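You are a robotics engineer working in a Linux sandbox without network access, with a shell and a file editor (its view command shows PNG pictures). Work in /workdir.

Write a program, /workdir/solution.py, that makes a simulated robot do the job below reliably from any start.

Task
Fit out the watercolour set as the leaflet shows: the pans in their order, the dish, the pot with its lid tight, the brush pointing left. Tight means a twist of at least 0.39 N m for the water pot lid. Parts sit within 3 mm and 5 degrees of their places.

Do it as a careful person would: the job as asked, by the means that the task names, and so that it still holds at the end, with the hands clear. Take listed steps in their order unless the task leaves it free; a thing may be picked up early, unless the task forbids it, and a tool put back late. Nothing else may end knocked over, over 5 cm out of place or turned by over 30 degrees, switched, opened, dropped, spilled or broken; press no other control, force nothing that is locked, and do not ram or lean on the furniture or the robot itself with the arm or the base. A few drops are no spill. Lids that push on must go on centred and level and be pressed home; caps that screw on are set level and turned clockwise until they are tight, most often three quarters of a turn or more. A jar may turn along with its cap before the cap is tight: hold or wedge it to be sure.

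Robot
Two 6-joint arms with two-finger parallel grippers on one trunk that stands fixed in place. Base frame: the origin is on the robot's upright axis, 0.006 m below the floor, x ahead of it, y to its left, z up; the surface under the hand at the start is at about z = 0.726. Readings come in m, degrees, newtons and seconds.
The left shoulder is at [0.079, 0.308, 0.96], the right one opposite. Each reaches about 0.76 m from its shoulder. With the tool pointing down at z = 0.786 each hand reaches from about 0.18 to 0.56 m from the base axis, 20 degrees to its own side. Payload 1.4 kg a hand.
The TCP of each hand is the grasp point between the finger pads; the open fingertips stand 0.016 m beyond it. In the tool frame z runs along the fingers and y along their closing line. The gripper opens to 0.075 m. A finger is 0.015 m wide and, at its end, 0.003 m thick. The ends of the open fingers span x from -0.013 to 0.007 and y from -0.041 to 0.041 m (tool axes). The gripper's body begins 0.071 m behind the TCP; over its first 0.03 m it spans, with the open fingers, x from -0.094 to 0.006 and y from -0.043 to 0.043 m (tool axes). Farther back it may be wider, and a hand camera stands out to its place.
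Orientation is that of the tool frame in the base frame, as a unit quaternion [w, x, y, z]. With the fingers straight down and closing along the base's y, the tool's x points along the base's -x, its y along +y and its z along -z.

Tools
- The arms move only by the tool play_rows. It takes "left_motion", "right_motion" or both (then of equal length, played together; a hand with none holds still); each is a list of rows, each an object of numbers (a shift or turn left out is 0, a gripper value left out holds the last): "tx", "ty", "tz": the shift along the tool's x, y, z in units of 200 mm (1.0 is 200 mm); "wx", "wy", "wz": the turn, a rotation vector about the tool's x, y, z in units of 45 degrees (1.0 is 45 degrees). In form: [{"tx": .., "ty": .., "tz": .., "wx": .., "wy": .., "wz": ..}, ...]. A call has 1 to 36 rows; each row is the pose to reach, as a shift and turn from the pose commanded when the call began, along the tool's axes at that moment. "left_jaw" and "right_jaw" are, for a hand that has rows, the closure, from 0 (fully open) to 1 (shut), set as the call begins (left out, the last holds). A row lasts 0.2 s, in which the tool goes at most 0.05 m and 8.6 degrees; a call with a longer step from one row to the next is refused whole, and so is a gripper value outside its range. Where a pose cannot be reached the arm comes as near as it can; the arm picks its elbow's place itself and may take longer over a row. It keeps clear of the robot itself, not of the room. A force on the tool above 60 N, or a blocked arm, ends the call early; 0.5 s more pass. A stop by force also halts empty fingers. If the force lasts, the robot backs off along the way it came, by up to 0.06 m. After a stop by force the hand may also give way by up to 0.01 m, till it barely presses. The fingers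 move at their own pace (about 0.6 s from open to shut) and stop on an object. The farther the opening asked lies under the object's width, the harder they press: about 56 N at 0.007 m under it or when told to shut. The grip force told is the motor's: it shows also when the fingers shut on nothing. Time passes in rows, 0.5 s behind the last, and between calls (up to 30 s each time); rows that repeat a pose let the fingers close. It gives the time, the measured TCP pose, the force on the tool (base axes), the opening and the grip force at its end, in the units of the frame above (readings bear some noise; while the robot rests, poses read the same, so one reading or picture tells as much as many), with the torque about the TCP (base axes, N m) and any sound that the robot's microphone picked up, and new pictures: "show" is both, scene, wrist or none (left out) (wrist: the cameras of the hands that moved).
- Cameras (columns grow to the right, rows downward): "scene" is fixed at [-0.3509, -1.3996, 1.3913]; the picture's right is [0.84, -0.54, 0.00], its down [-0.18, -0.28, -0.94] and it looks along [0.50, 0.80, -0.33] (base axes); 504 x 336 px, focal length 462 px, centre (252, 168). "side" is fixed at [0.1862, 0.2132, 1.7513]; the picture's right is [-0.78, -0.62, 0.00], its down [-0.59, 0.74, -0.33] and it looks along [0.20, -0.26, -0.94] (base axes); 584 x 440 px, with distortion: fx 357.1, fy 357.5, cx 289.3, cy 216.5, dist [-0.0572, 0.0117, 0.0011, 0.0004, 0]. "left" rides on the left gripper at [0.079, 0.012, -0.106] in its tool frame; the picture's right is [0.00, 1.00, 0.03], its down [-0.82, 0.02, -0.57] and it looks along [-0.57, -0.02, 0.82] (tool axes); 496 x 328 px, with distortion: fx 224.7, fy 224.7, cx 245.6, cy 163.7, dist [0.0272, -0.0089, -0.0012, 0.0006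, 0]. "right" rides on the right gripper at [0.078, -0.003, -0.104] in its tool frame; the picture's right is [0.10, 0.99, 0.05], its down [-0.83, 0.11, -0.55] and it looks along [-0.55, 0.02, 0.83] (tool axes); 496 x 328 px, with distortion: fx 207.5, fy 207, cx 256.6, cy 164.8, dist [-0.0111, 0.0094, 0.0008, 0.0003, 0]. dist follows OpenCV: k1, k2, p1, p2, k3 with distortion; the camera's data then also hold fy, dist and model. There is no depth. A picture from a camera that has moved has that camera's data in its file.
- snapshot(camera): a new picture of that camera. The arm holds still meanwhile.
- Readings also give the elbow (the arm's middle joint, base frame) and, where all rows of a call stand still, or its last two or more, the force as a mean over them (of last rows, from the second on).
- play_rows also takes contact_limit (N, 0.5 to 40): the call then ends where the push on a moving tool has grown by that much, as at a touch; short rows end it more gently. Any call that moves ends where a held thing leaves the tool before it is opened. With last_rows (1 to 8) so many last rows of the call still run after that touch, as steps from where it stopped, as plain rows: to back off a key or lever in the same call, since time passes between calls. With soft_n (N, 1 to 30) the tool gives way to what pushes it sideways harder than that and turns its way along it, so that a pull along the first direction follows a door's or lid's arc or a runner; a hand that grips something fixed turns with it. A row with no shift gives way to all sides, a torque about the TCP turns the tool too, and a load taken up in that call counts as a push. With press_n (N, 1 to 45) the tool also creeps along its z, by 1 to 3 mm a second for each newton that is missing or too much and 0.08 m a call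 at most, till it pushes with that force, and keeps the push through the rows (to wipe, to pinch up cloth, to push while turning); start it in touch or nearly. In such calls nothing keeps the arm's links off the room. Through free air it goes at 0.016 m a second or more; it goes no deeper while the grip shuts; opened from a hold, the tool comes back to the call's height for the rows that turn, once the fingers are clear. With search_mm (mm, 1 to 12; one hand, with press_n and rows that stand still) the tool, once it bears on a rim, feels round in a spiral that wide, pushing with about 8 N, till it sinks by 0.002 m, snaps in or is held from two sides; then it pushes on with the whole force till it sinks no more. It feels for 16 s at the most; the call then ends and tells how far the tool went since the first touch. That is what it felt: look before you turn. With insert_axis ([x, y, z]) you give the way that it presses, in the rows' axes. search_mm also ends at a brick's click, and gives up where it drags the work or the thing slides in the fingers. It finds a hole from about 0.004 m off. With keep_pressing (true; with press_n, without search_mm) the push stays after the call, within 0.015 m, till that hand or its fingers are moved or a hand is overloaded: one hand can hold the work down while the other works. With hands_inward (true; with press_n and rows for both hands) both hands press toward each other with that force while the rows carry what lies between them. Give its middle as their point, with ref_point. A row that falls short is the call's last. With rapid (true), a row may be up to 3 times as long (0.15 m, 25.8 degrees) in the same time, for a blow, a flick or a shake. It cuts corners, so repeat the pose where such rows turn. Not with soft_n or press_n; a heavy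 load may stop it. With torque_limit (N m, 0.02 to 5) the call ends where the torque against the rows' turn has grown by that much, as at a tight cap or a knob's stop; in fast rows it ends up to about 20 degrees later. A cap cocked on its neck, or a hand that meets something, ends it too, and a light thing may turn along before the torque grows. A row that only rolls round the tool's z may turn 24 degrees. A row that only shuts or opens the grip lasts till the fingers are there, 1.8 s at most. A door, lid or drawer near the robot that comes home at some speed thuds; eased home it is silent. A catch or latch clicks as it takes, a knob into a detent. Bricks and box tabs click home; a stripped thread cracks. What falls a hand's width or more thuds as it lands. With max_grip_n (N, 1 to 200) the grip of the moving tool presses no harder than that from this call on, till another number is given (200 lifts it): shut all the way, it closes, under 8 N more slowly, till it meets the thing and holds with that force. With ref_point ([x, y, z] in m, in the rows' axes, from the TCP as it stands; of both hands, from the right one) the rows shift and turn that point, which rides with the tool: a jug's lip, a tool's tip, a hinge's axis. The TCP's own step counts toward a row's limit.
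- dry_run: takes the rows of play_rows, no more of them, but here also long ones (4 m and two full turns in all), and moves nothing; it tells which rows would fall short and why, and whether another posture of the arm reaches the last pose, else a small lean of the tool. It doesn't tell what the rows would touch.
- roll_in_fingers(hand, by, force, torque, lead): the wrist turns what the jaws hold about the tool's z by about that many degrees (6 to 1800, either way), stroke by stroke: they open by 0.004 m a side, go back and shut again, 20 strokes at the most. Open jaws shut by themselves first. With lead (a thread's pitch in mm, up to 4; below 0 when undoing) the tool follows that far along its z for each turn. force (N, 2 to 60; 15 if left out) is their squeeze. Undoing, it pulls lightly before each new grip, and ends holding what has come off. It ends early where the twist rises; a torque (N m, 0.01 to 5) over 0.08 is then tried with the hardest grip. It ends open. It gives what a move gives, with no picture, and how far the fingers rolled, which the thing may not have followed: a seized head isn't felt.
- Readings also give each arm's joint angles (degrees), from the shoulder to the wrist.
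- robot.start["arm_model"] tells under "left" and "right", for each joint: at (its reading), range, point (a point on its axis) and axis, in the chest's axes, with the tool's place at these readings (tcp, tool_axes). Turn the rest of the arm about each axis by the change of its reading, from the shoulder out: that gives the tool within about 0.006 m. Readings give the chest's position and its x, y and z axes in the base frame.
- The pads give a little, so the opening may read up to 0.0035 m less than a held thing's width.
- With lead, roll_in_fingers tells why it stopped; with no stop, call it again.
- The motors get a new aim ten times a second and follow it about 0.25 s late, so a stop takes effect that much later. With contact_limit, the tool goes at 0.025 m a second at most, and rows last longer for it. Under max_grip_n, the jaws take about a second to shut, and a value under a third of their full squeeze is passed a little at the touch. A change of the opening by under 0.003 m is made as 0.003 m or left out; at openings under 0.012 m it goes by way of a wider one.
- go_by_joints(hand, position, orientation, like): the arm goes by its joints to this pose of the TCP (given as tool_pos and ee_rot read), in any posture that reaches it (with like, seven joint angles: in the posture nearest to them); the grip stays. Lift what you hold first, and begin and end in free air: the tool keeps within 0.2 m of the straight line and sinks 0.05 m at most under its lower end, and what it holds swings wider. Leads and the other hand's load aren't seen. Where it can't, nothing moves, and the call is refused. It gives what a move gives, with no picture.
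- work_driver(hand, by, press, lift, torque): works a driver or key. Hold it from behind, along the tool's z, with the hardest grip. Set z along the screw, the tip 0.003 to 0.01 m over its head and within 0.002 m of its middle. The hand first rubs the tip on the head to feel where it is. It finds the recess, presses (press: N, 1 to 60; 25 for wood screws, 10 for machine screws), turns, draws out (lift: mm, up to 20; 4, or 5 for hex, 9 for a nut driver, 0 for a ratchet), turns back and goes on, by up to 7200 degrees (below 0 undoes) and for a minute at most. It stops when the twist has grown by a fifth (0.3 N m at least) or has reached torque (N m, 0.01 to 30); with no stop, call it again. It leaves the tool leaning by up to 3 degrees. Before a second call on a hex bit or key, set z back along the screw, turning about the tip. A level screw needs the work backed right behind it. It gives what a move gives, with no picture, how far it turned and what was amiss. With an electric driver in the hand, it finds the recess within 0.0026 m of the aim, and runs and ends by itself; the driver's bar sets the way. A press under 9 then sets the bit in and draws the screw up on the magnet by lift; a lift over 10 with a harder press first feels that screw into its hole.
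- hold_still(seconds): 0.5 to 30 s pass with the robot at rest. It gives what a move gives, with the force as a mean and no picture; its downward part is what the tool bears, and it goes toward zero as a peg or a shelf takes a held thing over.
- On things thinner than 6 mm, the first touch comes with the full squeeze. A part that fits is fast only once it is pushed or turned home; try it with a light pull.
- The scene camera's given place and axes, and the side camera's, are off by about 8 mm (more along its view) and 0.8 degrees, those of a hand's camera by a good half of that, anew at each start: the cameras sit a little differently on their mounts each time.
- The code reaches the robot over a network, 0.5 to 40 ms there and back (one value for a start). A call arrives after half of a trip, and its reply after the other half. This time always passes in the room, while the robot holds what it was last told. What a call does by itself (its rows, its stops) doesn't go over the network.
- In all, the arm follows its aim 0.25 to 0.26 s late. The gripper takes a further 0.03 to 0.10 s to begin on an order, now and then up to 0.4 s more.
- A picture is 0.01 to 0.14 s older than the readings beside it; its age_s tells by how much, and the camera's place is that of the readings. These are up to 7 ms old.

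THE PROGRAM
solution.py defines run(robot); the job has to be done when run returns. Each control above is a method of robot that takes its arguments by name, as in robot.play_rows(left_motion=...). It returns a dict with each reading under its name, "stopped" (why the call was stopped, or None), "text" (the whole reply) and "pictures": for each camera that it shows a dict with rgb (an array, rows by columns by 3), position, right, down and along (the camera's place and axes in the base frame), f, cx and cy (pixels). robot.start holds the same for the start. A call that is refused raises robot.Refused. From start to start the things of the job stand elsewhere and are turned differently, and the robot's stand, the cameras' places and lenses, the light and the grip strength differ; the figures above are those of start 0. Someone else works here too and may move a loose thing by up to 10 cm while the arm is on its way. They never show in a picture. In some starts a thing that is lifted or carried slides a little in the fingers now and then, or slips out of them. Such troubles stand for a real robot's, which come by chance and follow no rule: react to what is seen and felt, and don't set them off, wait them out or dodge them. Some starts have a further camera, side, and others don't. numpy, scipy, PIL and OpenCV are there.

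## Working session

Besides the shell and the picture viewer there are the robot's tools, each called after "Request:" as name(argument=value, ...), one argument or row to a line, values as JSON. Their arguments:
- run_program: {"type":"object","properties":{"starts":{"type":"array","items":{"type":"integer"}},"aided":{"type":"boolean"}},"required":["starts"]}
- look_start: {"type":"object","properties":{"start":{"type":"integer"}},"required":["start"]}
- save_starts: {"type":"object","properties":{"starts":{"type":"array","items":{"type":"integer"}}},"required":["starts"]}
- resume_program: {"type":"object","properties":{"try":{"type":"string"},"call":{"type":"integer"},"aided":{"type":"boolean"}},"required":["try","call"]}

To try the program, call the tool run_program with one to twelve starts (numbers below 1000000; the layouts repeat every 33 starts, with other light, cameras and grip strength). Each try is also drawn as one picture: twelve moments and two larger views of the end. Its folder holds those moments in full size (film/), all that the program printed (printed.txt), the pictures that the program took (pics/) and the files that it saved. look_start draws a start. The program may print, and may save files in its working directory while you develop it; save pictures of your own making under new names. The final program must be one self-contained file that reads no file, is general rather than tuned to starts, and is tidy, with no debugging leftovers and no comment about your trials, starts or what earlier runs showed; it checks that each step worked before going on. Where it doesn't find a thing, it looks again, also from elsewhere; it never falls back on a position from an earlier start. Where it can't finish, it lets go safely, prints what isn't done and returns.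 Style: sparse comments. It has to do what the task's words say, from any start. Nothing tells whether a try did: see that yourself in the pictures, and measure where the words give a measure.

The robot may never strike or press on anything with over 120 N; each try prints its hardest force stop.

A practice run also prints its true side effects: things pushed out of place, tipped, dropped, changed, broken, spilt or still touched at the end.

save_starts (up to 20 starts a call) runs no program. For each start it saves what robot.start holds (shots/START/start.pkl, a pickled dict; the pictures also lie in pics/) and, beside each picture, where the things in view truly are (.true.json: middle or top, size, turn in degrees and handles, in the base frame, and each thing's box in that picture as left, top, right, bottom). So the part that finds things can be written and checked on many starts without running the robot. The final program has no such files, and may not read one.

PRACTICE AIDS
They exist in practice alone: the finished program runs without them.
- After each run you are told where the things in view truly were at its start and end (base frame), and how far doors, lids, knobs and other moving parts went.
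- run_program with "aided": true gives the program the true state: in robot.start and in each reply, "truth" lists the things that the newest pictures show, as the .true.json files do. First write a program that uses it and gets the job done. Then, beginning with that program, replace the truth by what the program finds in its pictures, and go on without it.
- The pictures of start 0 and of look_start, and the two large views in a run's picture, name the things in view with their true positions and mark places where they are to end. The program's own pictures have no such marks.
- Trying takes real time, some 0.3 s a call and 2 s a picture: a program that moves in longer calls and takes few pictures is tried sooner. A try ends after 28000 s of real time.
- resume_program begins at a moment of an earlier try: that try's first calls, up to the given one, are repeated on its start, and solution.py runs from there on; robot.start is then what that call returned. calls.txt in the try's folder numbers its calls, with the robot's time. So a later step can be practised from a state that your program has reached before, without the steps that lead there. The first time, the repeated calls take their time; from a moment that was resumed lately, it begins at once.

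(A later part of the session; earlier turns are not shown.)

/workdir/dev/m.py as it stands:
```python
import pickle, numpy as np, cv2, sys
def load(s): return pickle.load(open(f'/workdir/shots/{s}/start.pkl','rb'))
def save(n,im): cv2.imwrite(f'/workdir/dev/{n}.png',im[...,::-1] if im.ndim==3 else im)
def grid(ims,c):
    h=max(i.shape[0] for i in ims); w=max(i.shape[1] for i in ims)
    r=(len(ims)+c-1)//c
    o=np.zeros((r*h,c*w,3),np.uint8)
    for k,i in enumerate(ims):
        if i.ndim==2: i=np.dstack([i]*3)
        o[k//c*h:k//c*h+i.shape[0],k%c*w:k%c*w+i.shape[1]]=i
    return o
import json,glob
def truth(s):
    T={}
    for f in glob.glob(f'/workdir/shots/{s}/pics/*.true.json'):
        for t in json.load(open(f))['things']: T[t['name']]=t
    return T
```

View /workdir/dev/a.png

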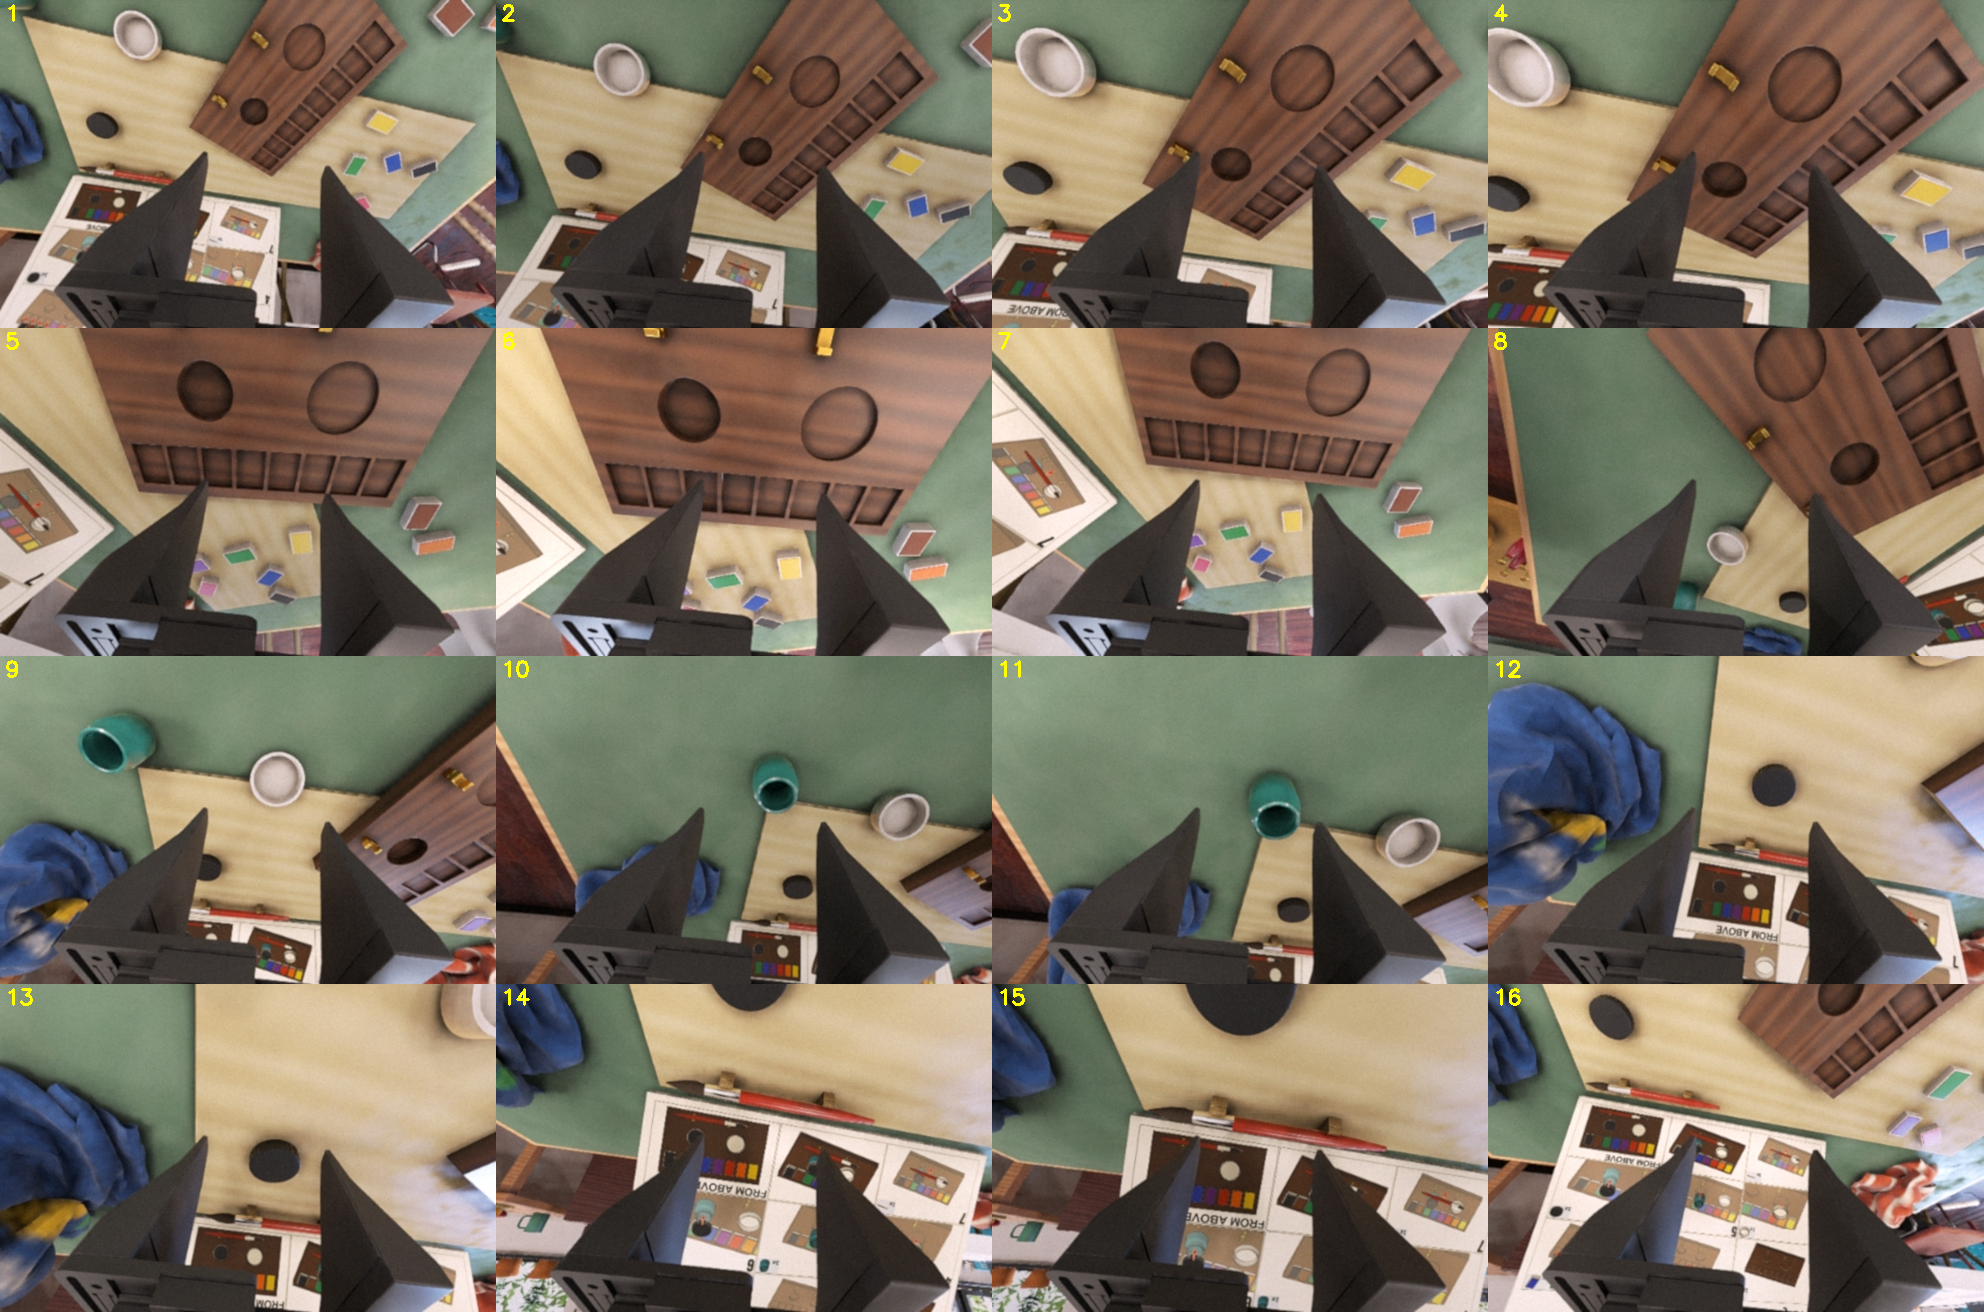

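View /workdir/dev/b.png

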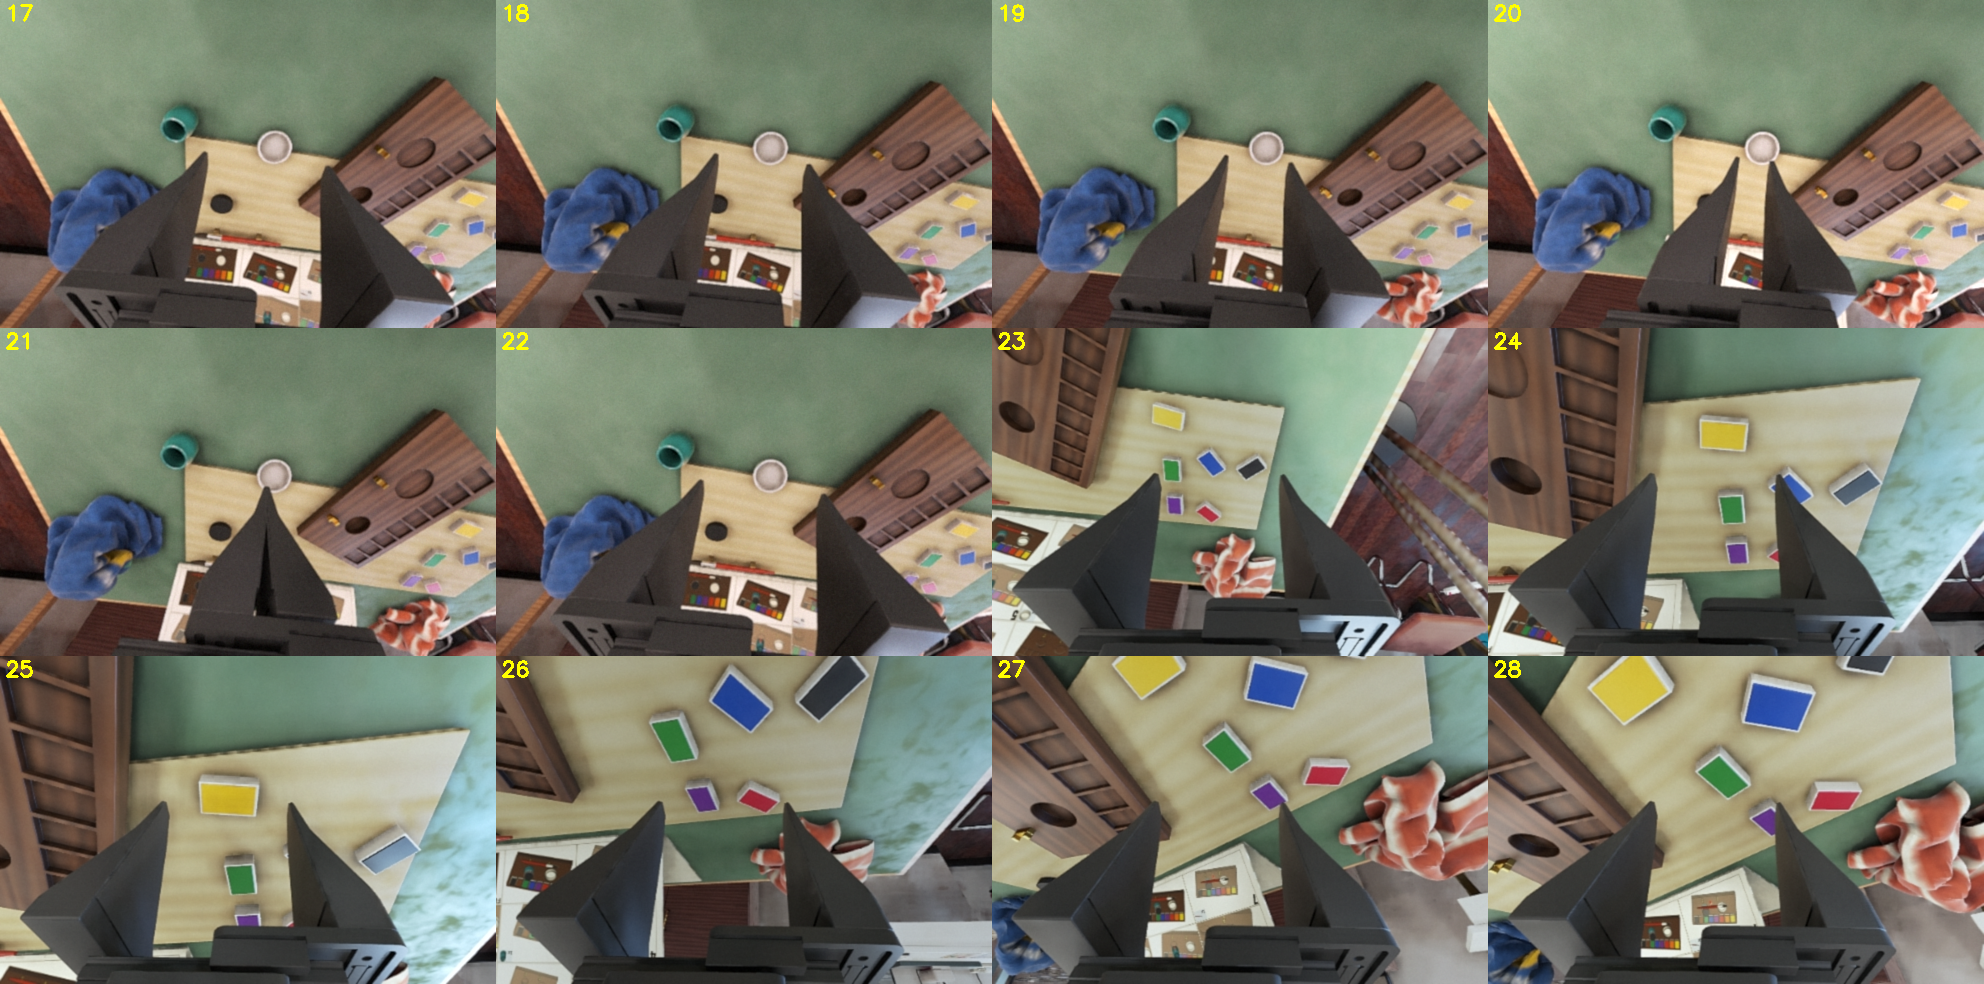

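```bash
cd /workdir/dev; mkdir -p src; cat > src/10_geom.py <<'E'
import itertools

import cv2
import numpy as np
from scipy import ndimage
from scipy.optimize import least_squares, linear_sum_assignment

MM = 1e-3
DEG = np.pi / 180
EX, EY, EZ = np.eye(3)


# ---------------------------------------------------------------- geometry

def unit(v):
    v = np.asarray(v, float)
    return v / np.maximum(np.linalg.norm(v, axis=-1, keepdims=True), 1e-12)


def norm(v):
    return np.linalg.norm(v, axis=-1)


def wrap(a, period=2 * np.pi):
    return (a + period / 2) % period - period / 2


def rot(v):
    return cv2.Rodrigues(np.asarray(v, float))[0]


def rotvec(R):
    return cv2.Rodrigues(np.ascontiguousarray(R[:3, :3]))[0].ravel()


def pose(R=None, p=(0, 0, 0)):
    T = np.eye(4)
    if R is not None:
        T[:3, :3] = R[:3, :3]
    T[:3, 3] = p
    return T


def shift(*p):
    return pose(None, np.ravel(p))


def turn(v):
    return pose(rot(v))


def inv(T):
    return pose(T[:3, :3].T, -T[:3, :3].T @ T[:3, 3])


def apply(T, P):
    return np.asarray(P, float) @ T[:3, :3].T + T[:3, 3]


def nudge(T, d):
    """Shift by d[:3] and turn by d[3:] about the frame's own origin, in the parent's axes."""
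    return pose(rot(d[3:6]) @ T[:3, :3], T[:3, 3] + d[:3])


def gap_between(A, B):
    """The nudge that takes A to B."""
    return np.r_[B[:3, 3] - A[:3, 3], rotvec(B[:3, :3] @ A[:3, :3].T)]


def heading(T):
    return np.arctan2(T[1, 0], T[0, 0])


def swing(a, b):
    """The shortest turn that takes direction a to direction b."""
    c = np.cross(a, b)
    return rot(unit(c) * np.arctan2(norm(c), np.dot(a, b)))


def slope(T):
    return np.arccos(np.clip(T[2, 2], -1, 1))


def from_quaternion(q):
    q = unit(q)
    return rot(unit(q[1:]) * 2 * np.arctan2(norm(q[1:]), q[0]))


class View:
    """One picture with its lens and its pose T in the base frame."""

    def __init__(self, pic):
        self.rgb = np.ascontiguousarray(pic["rgb"][..., :3], np.uint8)
        self.h, self.w = self.rgb.shape[:2]
        self.f = np.array([pic["f"], pic.get("fy", pic["f"])], float)
        self.c = np.array([pic["cx"], pic["cy"]], float) - 0.5
        self.dist = np.array(pic.get("dist", np.zeros(5)), float)
        u, _, vt = np.linalg.svd(np.column_stack([pic["right"], pic["down"], pic["along"]]))
        self.T = pose(u @ vt, pic["position"])
        self.free = np.ones((self.h, self.w), np.uint8)
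        self.soft = cv2.GaussianBlur(self.rgb.astype(np.float32), (0, 0), 0.6)

    def lens(self, C):
        z = np.maximum(C[..., 2], 1e-3)
        x, y = np.clip(C[..., 0] / z, -2.2, 2.2), np.clip(C[..., 1] / z, -2.2, 2.2)
        k1, k2, p1, p2, k3 = self.dist
        r = np.minimum(x * x + y * y, 2.6)
        g = 1 + r * (k1 + r * (k2 + r * k3))
        return np.stack([x * g + 2 * p1 * x * y + p2 * (r + 2 * x * x),
                         y * g + 2 * p2 * x * y + p1 * (r + 2 * y * y)], -1) * self.f + self.c

    def project(self, P):
        return self.lens(apply(inv(self.T), P))

    def rays(self, uv):
        uv = np.asarray(uv, float)
        C = np.concatenate([(uv - self.c) / self.f, np.ones(uv.shape[:-1] + (1,))], -1)
        for _ in range(12):
            C[..., :2] += 0.8 * (uv - self.lens(C)) / self.f
        return C @ self.T[:3, :3].T

    def on_plane(self, uv, z):
        d = self.rays(uv)
        return self.T[:3, 3] + d * ((z - self.T[2, 3]) / np.minimum(d[..., 2:], -1e-3))

    def sees(self, uv, margin=2):
        u, v = np.rint(uv[..., 0]).astype(int), np.rint(uv[..., 1]).astype(int)
        inside = (u >= margin) & (u < self.w - margin) & (v >= margin) & (v < self.h - margin)
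        return inside & (self.free[np.clip(v, 0, self.h - 1), np.clip(u, 0, self.w - 1)] > 0)

    def sample(self, uv, image=None):
        grid = np.asarray(uv, np.float32)
        image = self.soft if image is None else image
        out = cv2.remap(image, grid if grid.ndim == 3 else grid[None], None, cv2.INTER_LINEAR,
                        borderMode=cv2.BORDER_REPLICATE)
        return out if grid.ndim == 3 else out[0]

    def plan(self, T, xs, ys):
        """The picture laid onto the xy plane of frame T (rows along y), and where it is valid."""
        X, Y = np.meshgrid(xs, ys)
        uv = self.project(apply(T, np.stack([X, Y, 0 * X], -1)))
        return self.sample(uv), self.sees(uv)
E
cat >> m.py <<'E'
np.set_printoptions(precision=3,suppress=True,linewidth=170)
def src(*names):
    return '\n\n'.join(open(f).read() for f in sorted(glob.glob('/workdir/dev/src/*.py')) if not names or any(n in f for n in names))
for _f in sorted(glob.glob('/workdir/dev/src/*.py')): exec(compile(open(_f).read(),_f,'exec'))
def log(run): return pickle.load(open(glob.glob(f'/workdir/runs/{run}*/log.pkl')[0],'rb'))
def u8(a): return np.clip(a,0,255).astype(np.uint8)
E
python3 -c "
from m import *
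L=log('003')
H=pose(rot(EZ*-30*DEG),(0.452,-0.096,0.756))
o=[]
for i in (1,2,7,3):
    v=View(list(L[i]['pictures'].values())[0])
    im,ok=v.plan(H,np.arange(-0.17,0.17,0.0004),np.arange(0.12,-0.12,-0.0004))
    o.append(u8(im*1.4*ok[...,None]))
save('a',grid(o,2))
print(truth(1).get('watercolour leaflet'),[ (s,truth(s)['watercolour leaflet']) for s in range(20) if 'watercolour leaflet' in truth(s)][:3])
"
```

```text
{'name': 'watercolour leaflet', 'centre': [0.716, -0.267, 0.844], 'size': [0.389, 0.178, 0.245], 'yaw': -97.0, 'tilt': 0, 'foot_top_z': [0.722, 0.967], 'box': [-22, 235, 121, 340]} [(1, {'name': 'watercolour leaflet', 'centre': [0.716, -0.267, 0.844], 'size': [0.389, 0.178, 0.245], 'yaw': -97.0, 'tilt': 0, 'foot_top_z': [0.722, 0.967], 'box': [-22, 235, 121, 340]}), (3, {'name': 'watercolour leaflet', 'centre': [0.775, -0.177, 0.851], 'size': [0.417, 0.191, 0.264], 'yaw': -105.0, 'tilt': 0, 'foot_top_z': [0.72, 0.983], 'box': [-21, 246, 134, 342]}), (4, {'name': 'watercolour leaflet', 'centre': [0.733, -0.212, 0.833], 'size': [0.389, 0.178, 0.245], 'yaw': -93.0, 'tilt': 0, 'foot_top_z': [0.71, 0.956], 'box': [-32, 227, 93, 341]})]
```

View /workdir/dev/a.png

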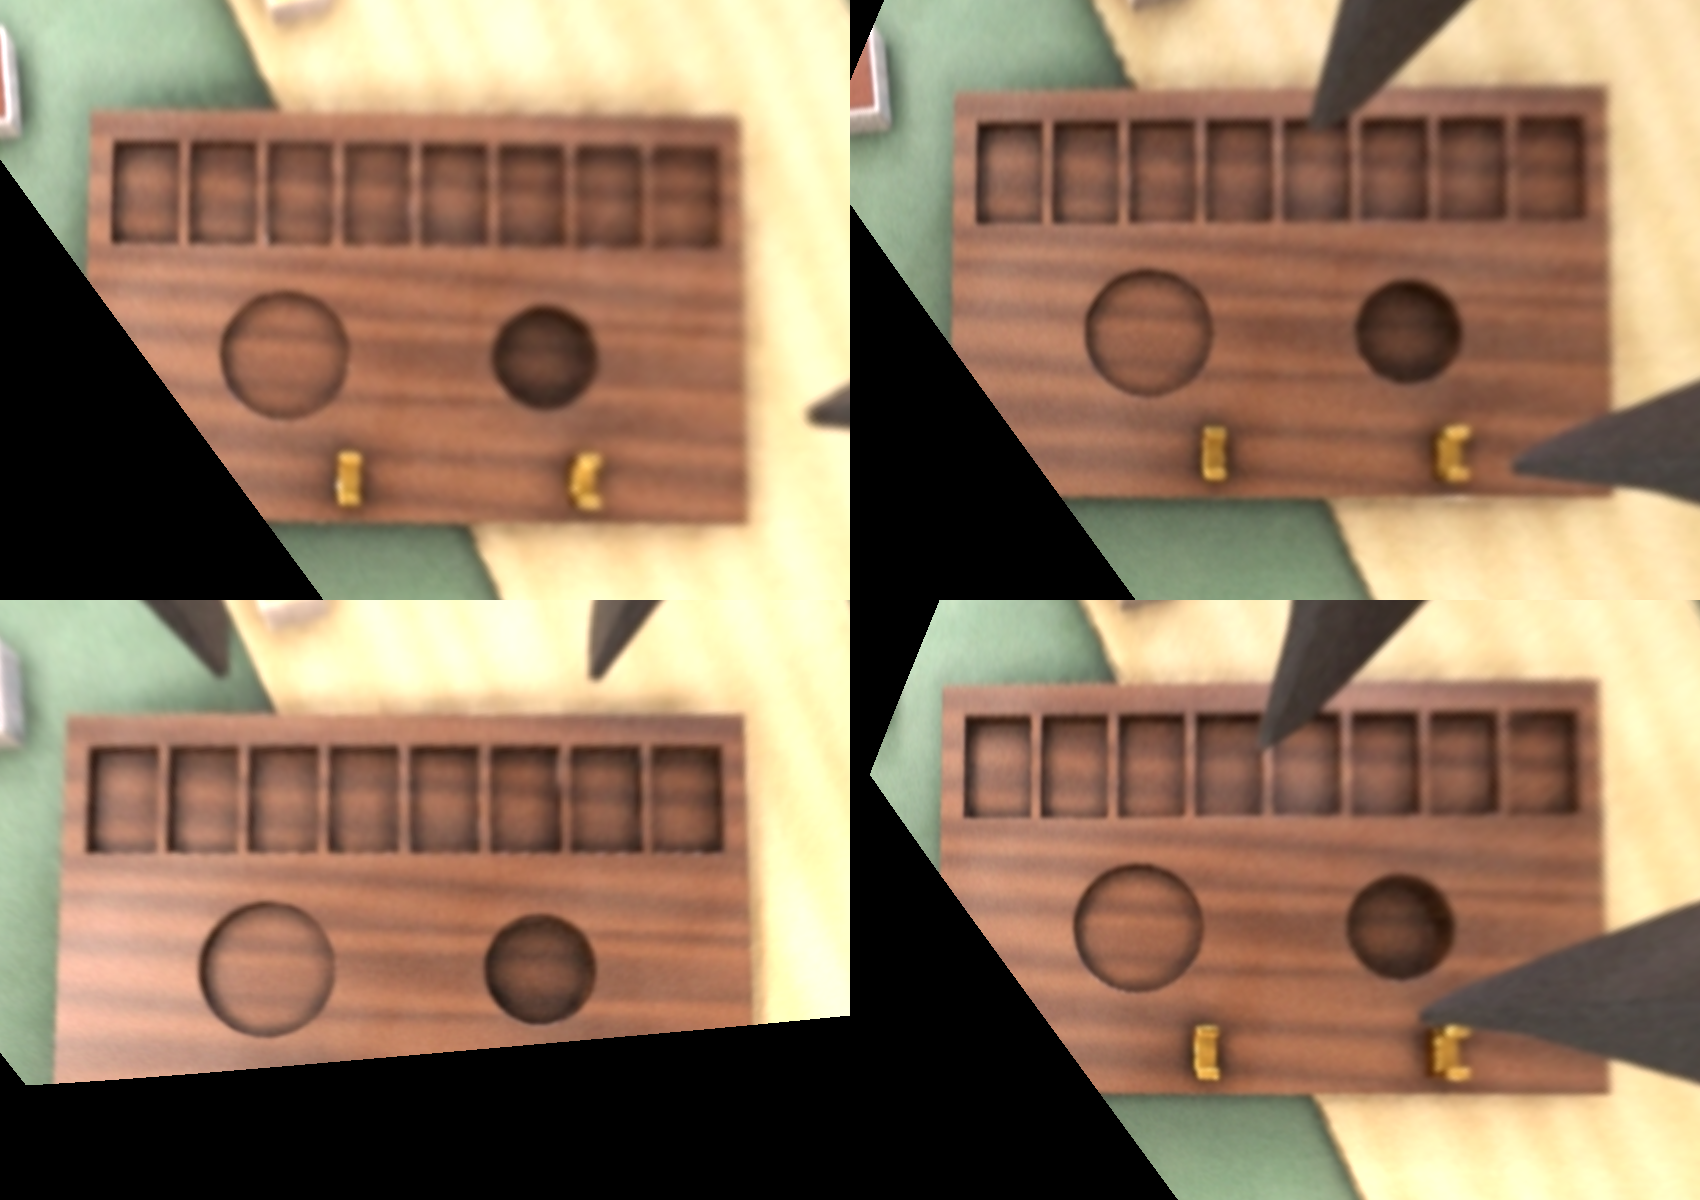

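```bash
cd /workdir/dev; cat > src/20_kin.py <<'E'
# ---------------------------------------------------------------- kinematics

DOWN = np.diag([-1.0, 1.0, -1.0])


class Chain:
    """Base yaw, three parallel pitch joints, wrist yaw and wrist roll."""

    def __init__(self, model, chest):
        self.used = [i for i, a in enumerate(model["axis"]) if norm(a) > 0.5]
        pick = lambda key: np.array(model[key], float)[self.used]
        self.at, self.limits = pick("at") * DEG, pick("range") * DEG
        self.points, self.axes = apply(chest, pick("point")), unit(pick("axis") @ chest[:3, :3].T)
        u, _, vt = np.linalg.svd(np.array(model["tool_axes"], float).T)
        self.tool = chest @ pose(u @ vt, model["tcp"])
        square = self.at.copy()
        square[4] = self.limits[4].mean()
        self.tool, self.points, self.axes = self.walk(square)
        self.at = square
        a, p = self.axes, self.points
        self.wrist = p[4] + a[4] * np.dot(p[5] - p[4], a[4])
        self.wrist_in_tool = apply(inv(self.tool), self.wrist)
        self.outward = np.cross(a[1], EZ)
        self.base = p[0]

    def walk(self, q):
        T, points, axes = np.eye(4), [], []
        for p, a, d in zip(self.points, self.axes, q - self.at):
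            points.append(apply(T, p))
            axes.append(T[:3, :3] @ a)
            R = rot(a * d)
            T = T @ pose(R, p - R @ p)
        return T @ self.tool, np.array(points), np.array(axes)

    def jacobian(self, q):
        T, points, axes = self.walk(q)
        return np.hstack([np.cross(axes, T[:3, 3] - points), axes]).T

    def solve(self, T):
        """Joint angles for the pose, and the room (radians) to the nearest limit; below 0 it is out of reach."""
        a, p = self.axes, self.points
        wrist = apply(T, self.wrist_in_tool) - p[0]
        yaw = wrap(np.arctan2(wrist[1], wrist[0]) - np.arctan2(self.outward[1], self.outward[0]))
        back = rot(-yaw * EZ)
        frame = np.column_stack([self.outward, a[1], EZ])
        flat = lambda v: complex(v @ frame[:, 0], -v @ EZ)
        R = back @ T[:3, :3] @ self.tool[:3, :3].T
        v = R @ a[5]
        d5 = np.arcsin(np.clip(v @ a[1], -1, 1)) * np.sign(np.cross(a[4], a[5]) @ a[1])
        pitch = np.angle(flat(v) / flat(a[5]))
        rest = rot(-a[4] * d5) @ rot(-a[1] * pitch) @ R @ a[4]
        d6 = np.arctan2(np.cross(a[4], rest) @ a[5], a[4] @ rest)
        goal = flat(back @ wrist + p[0] - p[1]) - flat(self.wrist - p[3]) * np.exp(1j * pitch)
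        upper, fore = flat(p[2] - p[1]), flat(p[3] - p[2])
        stretch = (abs(goal) ** 2 - abs(upper) ** 2 - abs(fore) ** 2) / (2 * abs(upper) * abs(fore))
        bend = np.arccos(np.clip(stretch, -1, 1))
        d3 = bend - np.angle(fore / upper)
        d2 = np.angle(goal / (upper + fore * np.exp(1j * d3)))
        q = self.at + np.array([yaw * np.sign(a[0][2]), d2, d3, pitch - d2 - d3, d5, d6])
        q[[0, 3, 5]] = wrap(q[[0, 3, 5]])
        room = min(np.min(q - self.limits[:, 0]), np.min(self.limits[:, 1] - q))
        return q, min(room, 1.5 * (0.99 - stretch))
E
cat > t_kin.py <<'E'
from m import *
import time
L=log('003'); st=L[0]
chest=pose(np.array(st['chest axes']).T,st['chest position'])
for h in ('left','right'):
    c=Chain(st['arm_model'][h],chest)
    T=pose(from_quaternion(st[h+'_ee_rot']),st[h+'_tool_pos'])
    q,r=c.solve(T); print(q/DEG,st[h+'_joint angles'],r/DEG,c.wrist_in_tool)
    rng=np.random.default_rng(0); e=[]
    t=time.time()
    for i in range(200):
        q=np.array([20,40,70,30,90,0])*DEG+rng.uniform(-1,1,6)*np.array([50,40,50,50,60,115])*DEG
        e.append(abs(c.solve(c.walk(q)[0])[0]-q).max()/DEG)
    print(max(e),(time.time()-t)/200)
print(c.walk(np.array([-4.9, 53.8, 65.0, 31.8, 87.7, -5.2])*DEG)[0][:3,3],np.array([0.63,-0.33,0.82])+np.array([-15.4,-15.2,-0.7])*MM)
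for z in (0.75,0.80,0.85):
  for yaw in (0,50,90):
    print(z,yaw,[max([r for r in np.arange(0.3,0.8,0.005) if c.solve(pose(rot(-EY*t*DEG)@rot(EZ*yaw*DEG)@DOWN,(0.06+r,-0.3,z)))[1]>3*DEG]).round(3).item() for t in (0,10,20,30,40,50)])
E
python3 t_kin.py
cat > x1.py <<'E'
import pickle
class X:
    def __init__(s,robot):
        s.r=robot; s.last=st=robot.start; s.log=[]
        chest=pose(np.array(st['chest axes']).T,st['chest position'])
        s.ch={h:Chain(st['arm_model'][h],chest) for h in('left','right')}
        s.cmd={h:s.pose(h) for h in('left','right')}
    def pose(s,h): return pose(from_quaternion(s.last[h+'_ee_rot']),s.last[h+'_tool_pos'])
    def play(s,h,Ts,jaw=None,**k):
        C=inv(s.cmd[h]); rows=[]
        for T in Ts:
            D=C@T; rows.append(dict(zip(('tx','ty','tz','wx','wy','wz'),map(float,np.r_[D[:3,3]/0.2,rotvec(D)/DEG/45]))))
        if jaw is not None: k[h+'_jaw']=jaw
        s.last=s.r.play_rows(**{h+'_motion':rows},**k); s.cmd[h]=Ts[-1]
    def move(s,h,T,**k):
        c=s.ch[h]; q1,room=c.solve(T)
        if room<2*DEG: return False
        q0=c.solve(s.cmd[h])[0]
        for n in range(1,36):
            Ts=[c.walk(q0+(q1-q0)*i/n)[0] for i in range(n+1)]
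            for i in range(n+1): Ts[i][2,3]=max(Ts[i][2,3],min(T[2,3],s.cmd[h][2,3]))
            g=np.array([gap_between(a,b) for a,b in zip(Ts,Ts[1:])])
            if norm(g[:,:3]).max()<0.045 and norm(g[:,3:]).max()<8*DEG: break
        s.play(h,Ts[1:-1]+[T],**k); return True
    def snap(s,c,tag=''):
        r=dict(s.last); r.update(s.r.snapshot(camera=c)); r['tag']=tag; r['cmd']=dict(s.cmd); r['hand']=c; s.log.append(r); return r
    def dump(s): pickle.dump([dict(s.r.start)]+s.log,open('log.pkl','wb'))
E
cat src/10_geom.py src/20_kin.py x1.py > ../solution.py; cat >> ../solution.py <<'E'
def run(robot):
    np.set_printoptions(precision=1,suppress=True,linewidth=170)
    x=X(robot); h='left'; U=np.array([MM]*3+[DEG]*3)
    T=pose(rot(EZ*-20*DEG)@DOWN,(0.45,0.15,0.84))
    def rep(t): print(t,'cmd',gap_between(T,x.cmd[h])/U,'is',gap_between(T,x.pose(h))/U,'dq',np.array(x.last[h+'_joint angles'])[[0,1,3,4,5,6]]-x.ch[h].solve(x.cmd[h])[0]/DEG,x.last[h+'_contact_force'])
    x.move(h,T); rep('arr')
    for i in range(3): x.play(h,[x.cmd[h]]); rep('hold')
    x.last=robot.hold_still(seconds=5); rep('still')
    for i in range(4): x.play(h,[nudge(x.cmd[h],np.r_[0.00001,0,0,0,0,0])]); rep('tiny')
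    for d in [1]*5+[-1]*6: x.play(h,[nudge(x.cmd[h],np.r_[0.001*d,0,0,0,0,0])]); rep('x')
    for d in [-1]*6: x.play(h,[nudge(x.cmd[h],np.r_[0,0,0.002*d,0,0,0])]); rep('z')
    for i in range(10): x.play(h,[nudge(x.cmd[h],0.8*gap_between(x.pose(h),T))]); rep('servo')
    print(x.last['text'][-700:])
E
```

```text
[-22.314   5.91  104.202  70.291  90.536 -21.825] [-22.3, 6.0, 0.0, 104.2, 70.3, 90.5, -21.9] 17.709247023309896 [-0.044 -0.    -0.166]
0.22866843832580122 0.00017210006713867188
[ 4.233 12.531 95.751 71.355 89.568  3.751] [4.2, 12.5, 0.0, 95.8, 71.3, 89.6, 3.8] 16.644636405551374 [-0.044  0.    -0.166]
0.09847384521345592 0.00017020106315612793
[ 0.615 -0.345  0.819] [ 0.615 -0.345  0.819]
0.75 0 [0.485, 0.525, 0.57, 0.61, 0.65, 0.685]
0.75 50 [0.5, 0.54, 0.58, 0.62, 0.66, 0.69]
0.75 90 [0.525, 0.565, 0.61, 0.645, 0.68, 0.705]
0.8 0 [0.475, 0.52, 0.56, 0.605, 0.645, 0.685]
0.8 50 [0.49, 0.535, 0.575, 0.62, 0.66, 0.69]
0.8 90 [0.52, 0.56, 0.605, 0.645, 0.68, 0.71]
0.85 0 [0.465, 0.51, 0.55, 0.595, 0.64, 0.68]
0.85 50 [0.48, 0.525, 0.565, 0.61, 0.65, 0.69]
0.85 90 [0.51, 0.55, 0.595, 0.635, 0.675, 0.71]
```

Request:
run_program(
  starts=[1],
  aided=true,
)

```text
start 1: the program ran to its end; ended at 32 s after 36 calls; force stops 0; side effects: none; picture: runs/004_start1/film.png
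truly, at the start (base frame, m): walnut paint holder middle [0.335, -0.125, 0.745], turned -88.0 degrees; yellow paint pan middle [0.56, 0.079, 0.737], turned -107.0 degrees; orange paint pan middle [0.41, 0.249, 0.729], turned -175.0 degrees; red paint pan middle [0.494, 0.005, 0.737], turned 90.0 degrees; purple paint pan middle [0.307, 0.07, 0.729], turned 17.0 degrees; blue paint pan middle [0.57, 0.009, 0.737], turned -125.0 degrees; green paint pan middle [0.478, 0.18, 0.737], turned -145.0 degrees; brown paint pan middle [0.399, 0.147, 0.734], turned -59.0 degrees; black paint pan middle [0.497, 0.086, 0.737], turned -50.0 degrees; mixing dish middle [0.362, -0.333, 0.739], turned -116.0 degrees; water pot middle [0.295, -0.422, 0.745], turned 32.0 degrees; red paint brush middle [0.547, -0.384, 0.745], turned -100.0 degrees; water pot lid middle [0.45, -0.408, 0.736], turned 64.0 degrees; watercolour work board middle [0.487, -0.149, 0.733], turned -100.0 degrees; watercolour leaflet middle [0.716, -0.267, 0.844], turned -97.0 degrees
truly, at the end (base frame, m): walnut paint holder middle [0.335, -0.125, 0.745], turned -88.0 degrees; yellow paint pan middle [0.56, 0.079, 0.737], turned -107.0 degrees; orange paint pan middle [0.41, 0.249, 0.729], turned -175.0 degrees; red paint pan middle [0.494, 0.005, 0.737], turned 90.0 degrees; purple paint pan middle [0.307, 0.07, 0.729], turned 17.0 degrees; blue paint pan middle [0.57, 0.009, 0.737], turned -125.0 degrees; green paint pan middle [0.478, 0.18, 0.737], turned -145.0 degrees; brown paint pan middle [0.399, 0.147, 0.734], turned -59.0 degrees; black paint pan middle [0.497, 0.086, 0.737], turned -50.0 degrees; mixing dish middle [0.362, -0.333, 0.739], turned -116.0 degrees; water pot middle [0.295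, -0.422, 0.745], turned 32.0 degrees; red paint brush middle [0.547, -0.384, 0.745], turned -100.0 degrees; water pot lid middle [0.45, -0.408, 0.736], turned 64.0 degrees; watercolour work board middle [0.487, -0.149, 0.733], turned -100.0 degrees; orange tea towel middle [0.787, 0.097, 0.746], its own corners [[0.777, 0.066, 0.723], [0.78, 0.13, 0.723], [0.768, 0.125, 0.744], [0.805, 0.07, 0.723]], 23% lying open; watercolour leaflet middle [0.716, -0.267, 0.844], turned -97.0 degrees
.7, -0.2]
z cmd [-1.  0. -6.  0.  0.  0.] is [-2.   0.7 -5.5 -0.   0.5 -0.4] dq [-0.1 -0.  -0.1  0.4 -0.2 -0.6] [3.2, -1.4, 0.7]
z cmd [-1.  0. -8.  0.  0.  0.] is [-2.3  1.4 -7.1 -0.   0.5 -0.4] dq [-0.2 -0.1  0.1  0.4 -0.2 -0.6] [1.9, 0.0, 0.4]
z cmd [ -1.   0. -10.   0.   0.   0.] is [-1.9  1.4 -8.8 -0.1  0.2 -0.4] dq [-0.2 -0.2  0.2  0.2 -0.2 -0.6] [1.0, -0.9, 1.0]
z cmd [ -1.   0. -12.   0.   0.   0.] is [ -2.6   1.  -11.6  -0.1   0.2  -0.5] dq [-0.1 -0.3  0.4  0.1 -0.2 -0.6] [-0.3, 0.2, 0.7]
servo cmd [ 1.1 -0.8 -2.7  0.1 -0.2  0.4] is [ 3.5 -2.6 -3.1 -0.5 -0.6 -0. ] dq [ 0.   0.  -0.1 -0.5 -0.3 -0.4] [-7.4, 3.9, -0.3]
servo cmd [-1.7  1.3 -0.2  0.4  0.3  0.4] is [ 0.7 -0.3 -1.7 -0.1  0.1  0.2] dq [-0.1  0.4 -0.4 -0.4 -0.5 -0.4] [-5.9, 2.3, -0.4]
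servo cmd [-2.2  1.5  1.1  0.5  0.2  0.3] is [-2.  -0.2 -1.4  0.1  0.5 -0. ] dq [ 0.   0.6 -0.3  0.  -0.5 -0.3] [7.8, -2.3, -0.5]
servo cmd [-0.6  1.7  2.2  0.4 -0.2  0.3] is [-1.5  0.4 -0.8  0.1  0.5  0.1] dq [-0.   0.6 -0.2  0.1 -0.6 -0.2] [2.3, 0.1, -2.7]
servo cmd [ 0.6  1.4  2.9  0.4 -0.5  0.3] is [-0.8  0.4  1.1  0.2  0.1 -0. ] dq [ 0.1  0.4 -0.2  0.4 -0.3 -0.2] [2.9, -1.6, -0.9]
servo cmd [ 1.2  1.   2.   0.2 -0.6  0.3] is [-0.4  0.8  1.1  0.2  0.1  0.1] dq [ 0.   0.3 -0.2  0.5 -0.2 -0.2] [1.1, -1.0, -0.7]
servo cmd [ 1.5  0.4  1.1 -0.  -0.6  0.2] is [ 0.8  0.4  1.6  0.1 -0.1  0.2] dq [-0.1  0.4 -0.6  0.8 -0.1 -0.1] [-5.3, 1.6, -1.1]
servo cmd [ 0.9  0.1 -0.2 -0.1 -0.5  0.1] is [ 0.5  0.4  1.2  0.1 -0.1  0.2] dq [-0.   0.3 -0.8  0.9 -0.   0. ] [3.7, -1.2, 0.2]
servo cmd [ 0.5 -0.2 -1.1 -0.2 -0.4 -0.1] is [ 0.7  0.3  0.6 -0.  -0.2  0.1] dq [-0.1  0.3 -0.8  0.8  0.1  0.1] [2.7, -0.9, 0.2]
servo cmd [-0.1 -0.5 -1.6 -0.1 -0.3 -0.1] is [ 0.   0.8 -1.2  0.1 -0.1  0.1] dq [-0.1  0.1 -0.2  0.4  0.1  0.1] [4.3, -0.6, 0.3]
, 0.001]
left_contact_force: [4.3, -0.6, 0.3]
left_ft_torque: [-0.01, 0.02, 0.01]
left_finger_gap: 0.0751
left_finger_force: 0.0
left_joint angles: [20.9, 47.9, 0.0, 69.2, 62.9, 90.1, 1.0]
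left_elbow: [0.2621, 0.2229, 1.137]
right_tool_pos: [0.3202, -0.286, 1.0091]
right_ee_rot: [0.003, -0.004, 1.0, 0.003]
right_contact_force: [-0.8, 0.1, -0.2]
right_ft_torque: [-0.02, 0.01, 0.02]
right_finger_gap: 0.0751
right_finger_force: 0.1
right_joint angles: [2.5, 7.1, 0.0, 90.4, 82.2, 89.6, 2.0]
right_elbow: [0.1121, -0.2981, 1.2219]
left joints allow a turn about the tool's z of: [120.0, -120.0]
chest position: [-0.0001, 0.0001, 0.9599]
chest axes: [[1.0, 0.0, 0.0], [0.0, 1.0, 0.0], [0.0, 0.0, 1.0]]
```

```bash
cd /workdir/runs; head -36 $(ls -d 0* | tail -1)/printed.txt | tr -s ' '
```

```text
arr cmd [0. 0. 0. 0. 0. 0.] is [-2.6 3. 3.9 -0.1 0.4 -0.7] dq [-0.2 -0.9 0.7 0.4 -0.2 -1. ] [-6.5, 1.8, 0.2]
hold cmd [0. 0. 0. 0. 0. 0.] is [-2.2 1.7 3.8 -0.1 0.2 -0.5] dq [-0.1 -0.8 0.5 0.4 -0.2 -0.6] [-7.4, 2.1, 0.1]
hold cmd [0. 0. 0. 0. 0. 0.] is [-2.2 1.7 3.8 -0.1 0.2 -0.5] dq [-0.1 -0.8 0.5 0.4 -0.2 -0.6] [-7.0, 2.8, -0.2]
hold cmd [0. 0. 0. 0. 0. 0.] is [-2.2 1.7 3.8 -0.1 0.2 -0.5] dq [-0.1 -0.8 0.5 0.4 -0.2 -0.6] [-7.9, 2.9, -0.3]
still cmd [0. 0. 0. 0. 0. 0.] is [-2.2 1.7 3.8 -0.1 0.2 -0.5] dq [-0.1 -0.8 0.5 0.4 -0.2 -0.6] [-7.7, 2.8, 0.4]
tiny cmd [0. 0. 0. 0. 0. 0.] is [-2.2 1.7 3.8 -0.1 0.2 -0.5] dq [-0.1 -0.8 0.5 0.4 -0.2 -0.6] [-6.6, 2.8, -0.1]
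tiny cmd [0. 0. 0. 0. 0. 0.] is [-2.2 1.7 3.8 -0.1 0.2 -0.5] dq [-0.1 -0.8 0.5 0.4 -0.2 -0.6] [-7.9, 2.1, -0.5]
tiny cmd [0. 0. 0. 0. 0. 0.] is [-2.2 1.7 3.8 -0.1 0.2 -0.5] dq [-0.1 -0.8 0.5 0.4 -0.2 -0.6] [-8.1, 3.1, 0.2]
tiny cmd [0. 0. 0. 0. 0. 0.] is [-2.2 1.7 3.8 -0.1 0.2 -0.5] dq [-0.1 -0.8 0.5 0.4 -0.2 -0.6] [-7.2, 3.1, 0.1]
x cmd [1. 0. 0. 0. 0. 0.] is [-0.3 1.7 3.2 -0.2 0. -0.4] dq [-0.2 -0.6 0.4 0.2 -0.2 -0.6] [-6.3, 3.3, 0.2]
x cmd [2. 0. 0. 0. 0. 0.] is [ 1.4 0.6 2.3 -0.2 0. -0.5] dq [-0.1 -0.5 0.3 0.1 -0.2 -0.6] [-8.3, 3.6, -0.3]
x cmd [3. 0. 0. 0. 0. 0.] is [ 3.2 -0.4 2.4 -0.3 -0.2 -0.5] dq [-0. -0.5 0.3 -0.1 -0.2 -0.5] [-8.1, 3.3, 0.9]
x cmd [4. 0. 0. 0. 0. 0.] is [ 4.3 -0.5 2.6 -0.3 -0.3 -0.4] dq [-0.1 -0.5 0.3 -0.1 -0.2 -0.5] [-8.5, 3.9, 0.2]
x cmd [5. 0. 0. 0. 0. 0.] is [ 5.2 -0.5 1.8 -0.3 -0.3 -0.4] dq [-0. -0.4 0.3 -0.2 -0.2 -0.4] [-6.7, 2.8, 0.1]
x cmd [4. 0. 0. 0. 0. 0.] is [ 5.2 -0.1 2.1 -0.3 -0.2 -0.4] dq [-0.1 -0.2 -0.1 0.1 -0.2 -0.5] [1.4, -0.3, 1.1]
x cmd [3. 0. 0. 0. 0. 0.] is [ 3.6 0.1 1.3 -0.2 -0.1 -0.4] dq [-0.1 -0. -0.3 0.2 -0.2 -0.5] [3.3, -1.2, 1.1]
x cmd [2. 0. 0. 0. 0. 0.] is [ 1.8 0. 0.1 -0.1 0.4 -0.5] dq [-0.1 0.2 -0.3 0.4 -0.2 -0.6] [6.5, -2.6, 0.6]
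x cmd [1. 0. 0. 0. 0. 0.] is [-0.8 0.3 -0.5 -0. 0.6 -0.5] dq [ 0. 0.2 -0.1 0.6 -0.2 -0.5] [8.5, -2.6, -0.5]
x cmd [0. 0. 0. 0. 0. 0.] is [-2.1 1. -1.3 0. 0.8 -0.5] dq [-0. 0.3 -0.1 0.6 -0.2 -0.5] [8.3, -2.9, -1.2]
x cmd [-1. 0. 0. 0. 0. 0.] is [-2.7 1.3 -1. 0. 0.7 -0.5] dq [-0.1 0.3 -0.1 0.6 -0.2 -0.6] [8.0, -2.1, -1.1]
z cmd [-1. 0. -2. 0. 0. 0.] is [-2.2 0.9 -2.4 -0. 0.6 -0.5] dq [-0.1 0.2 -0.3 0.5 -0.2 -0.6] [6.1, -2.9, 0.1]
z cmd [-1. 0. -4. 0. 0. 0.] is [-2.4 0.7 -4. -0. 0.6 -0.5] dq [-0.1 0.1 -0.1 0.5 -0.2 -0.6] [3.8, -0.7, -0.2]
z cmd [-1. 0. -6. 0. 0. 0.] is [-2. 0.7 -5.5 -0. 0.5 -0.4] dq [-0.1 -0. -0.1 0.4 -0.2 -0.6] [3.2, -1.4, 0.7]
z cmd [-1. 0. -8. 0. 0. 0.] is [-2.3 1.4 -7.1 -0. 0.5 -0.4] dq [-0.2 -0.1 0.1 0.4 -0.2 -0.6] [1.9, 0.0, 0.4]
z cmd [ -1. 0. -10. 0. 0. 0.] is [-1.9 1.4 -8.8 -0.1 0.2 -0.4] dq [-0.2 -0.2 0.2 0.2 -0.2 -0.6] [1.0, -0.9, 1.0]
z cmd [ -1. 0. -12. 0. 0. 0.] is [ -2.6 1. -11.6 -0.1 0.2 -0.5] dq [-0.1 -0.3 0.4 0.1 -0.2 -0.6] [-0.3, 0.2, 0.7]
servo cmd [ 1.1 -0.8 -2.7 0.1 -0.2 0.4] is [ 3.5 -2.6 -3.1 -0.5 -0.6 -0. ] dq [ 0. 0. -0.1 -0.5 -0.3 -0.4] [-7.4, 3.9, -0.3]
servo cmd [-1.7 1.3 -0.2 0.4 0.3 0.4] is [ 0.7 -0.3 -1.7 -0.1 0.1 0.2] dq [-0.1 0.4 -0.4 -0.4 -0.5 -0.4] [-5.9, 2.3, -0.4]
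servo cmd [-2.2 1.5 1.1 0.5 0.2 0.3] is [-2. -0.2 -1.4 0.1 0.5 -0. ] dq [ 0. 0.6 -0.3 0. -0.5 -0.3] [7.8, -2.3, -0.5]
servo cmd [-0.6 1.7 2.2 0.4 -0.2 0.3] is [-1.5 0.4 -0.8 0.1 0.5 0.1] dq [-0. 0.6 -0.2 0.1 -0.6 -0.2] [2.3, 0.1, -2.7]
servo cmd [ 0.6 1.4 2.9 0.4 -0.5 0.3] is [-0.8 0.4 1.1 0.2 0.1 -0. ] dq [ 0.1 0.4 -0.2 0.4 -0.3 -0.2] [2.9, -1.6, -0.9]
servo cmd [ 1.2 1. 2. 0.2 -0.6 0.3] is [-0.4 0.8 1.1 0.2 0.1 0.1] dq [ 0. 0.3 -0.2 0.5 -0.2 -0.2] [1.1, -1.0, -0.7]
servo cmd [ 1.5 0.4 1.1 -0. -0.6 0.2] is [ 0.8 0.4 1.6 0.1 -0.1 0.2] dq [-0.1 0.4 -0.6 0.8 -0.1 -0.1] [-5.3, 1.6, -1.1]
servo cmd [ 0.9 0.1 -0.2 -0.1 -0.5 0.1] is [ 0.5 0.4 1.2 0.1 -0.1 0.2] dq [-0. 0.3 -0.8 0.9 -0. 0. ] [3.7, -1.2, 0.2]
servo cmd [ 0.5 -0.2 -1.1 -0.2 -0.4 -0.1] is [ 0.7 0.3 0.6 -0. -0.2 0.1] dq [-0.1 0.3 -0.8 0.8 0.1 0.1] [2.7, -0.9, 0.2]
servo cmd [-0.1 -0.5 -1.6 -0.1 -0.3 -0.1] is [ 0. 0.8 -1.2 0.1 -0.1 0.1] dq [-0.1 0.1 -0.2 0.4 0.1 0.1] [4.3, -0.6, 0.3]
```

```bash
cd /workdir/dev; cat src/10_geom.py src/20_kin.py x1.py > ../solution.py; cat >> ../solution.py <<'E'
def run(robot):
    x=X(robot); rng=np.random.default_rng(1)
    TT={t['name']:t for t in robot.start['truth']}
    H=TT['walnut paint holder']; zt=TT['watercolour work board']['foot_top_z'][0]
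    HT=pose(rot(EZ*H['yaw']*DEG),H['centre'])
    def at(h,p,yaw,t0=0):
        b=x.ch[h].base; az=np.arctan2(p[1]-b[1],p[0]-b[0])
        for t in range(t0,50,5):
            T=pose(rot(EZ*az)@rot(-EY*t*DEG)@rot(EZ*yaw*DEG)@DOWN,p)
            if x.ch[h].solve(T)[1]>6*DEG: return x.move(h,T)
    home={'left':(0.33,0.35,zt+0.2),'right':(0.33,-0.38,zt+0.2)}
    for h in home: at(h,home[h],0)
    for h in home:
        for i in range(18):
            p=apply(HT,[rng.uniform(-.1,.1),rng.uniform(-.06,.06),rng.choice([0.05,0.06,0.09,0.14])])
            if at(h,p,-90+i*180/17,int(rng.choice([0,0,15]))): x.snap(h,'holder')
        at(h,x.cmd[h][:3,3]+[0,0,0.05],0)
        names=['mixing dish','water pot','water pot lid','red paint brush'] if h=='right' else [c+' paint pan' for c in('yellow','brown','black')]
        for n in names:
            if n not in TT: continue
            t=TT[n]; p=np.r_[t['centre'][:2],t['foot_top_z'][1]]
            for dz,yaw in ((0.07,0),(0.025,0)):
                if at(h,p+[-dz/3,0,dz],yaw): x.snap(h,n)
            at(h,p+[-0.03,0,0.09],0)
        at(h,np.array(home[h])*[1,0.6,1]-[0,0,0.08],0)
        for j in (0,0.45,0.75,1.0):
            x.play(h,[x.cmd[h]]*3,jaw=j); x.snap(h,'jaw')
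        x.play(h,[x.cmd[h]],jaw=0)
        at(h,home[h],0)
    x.dump()
E
```

```text
(no output)
```

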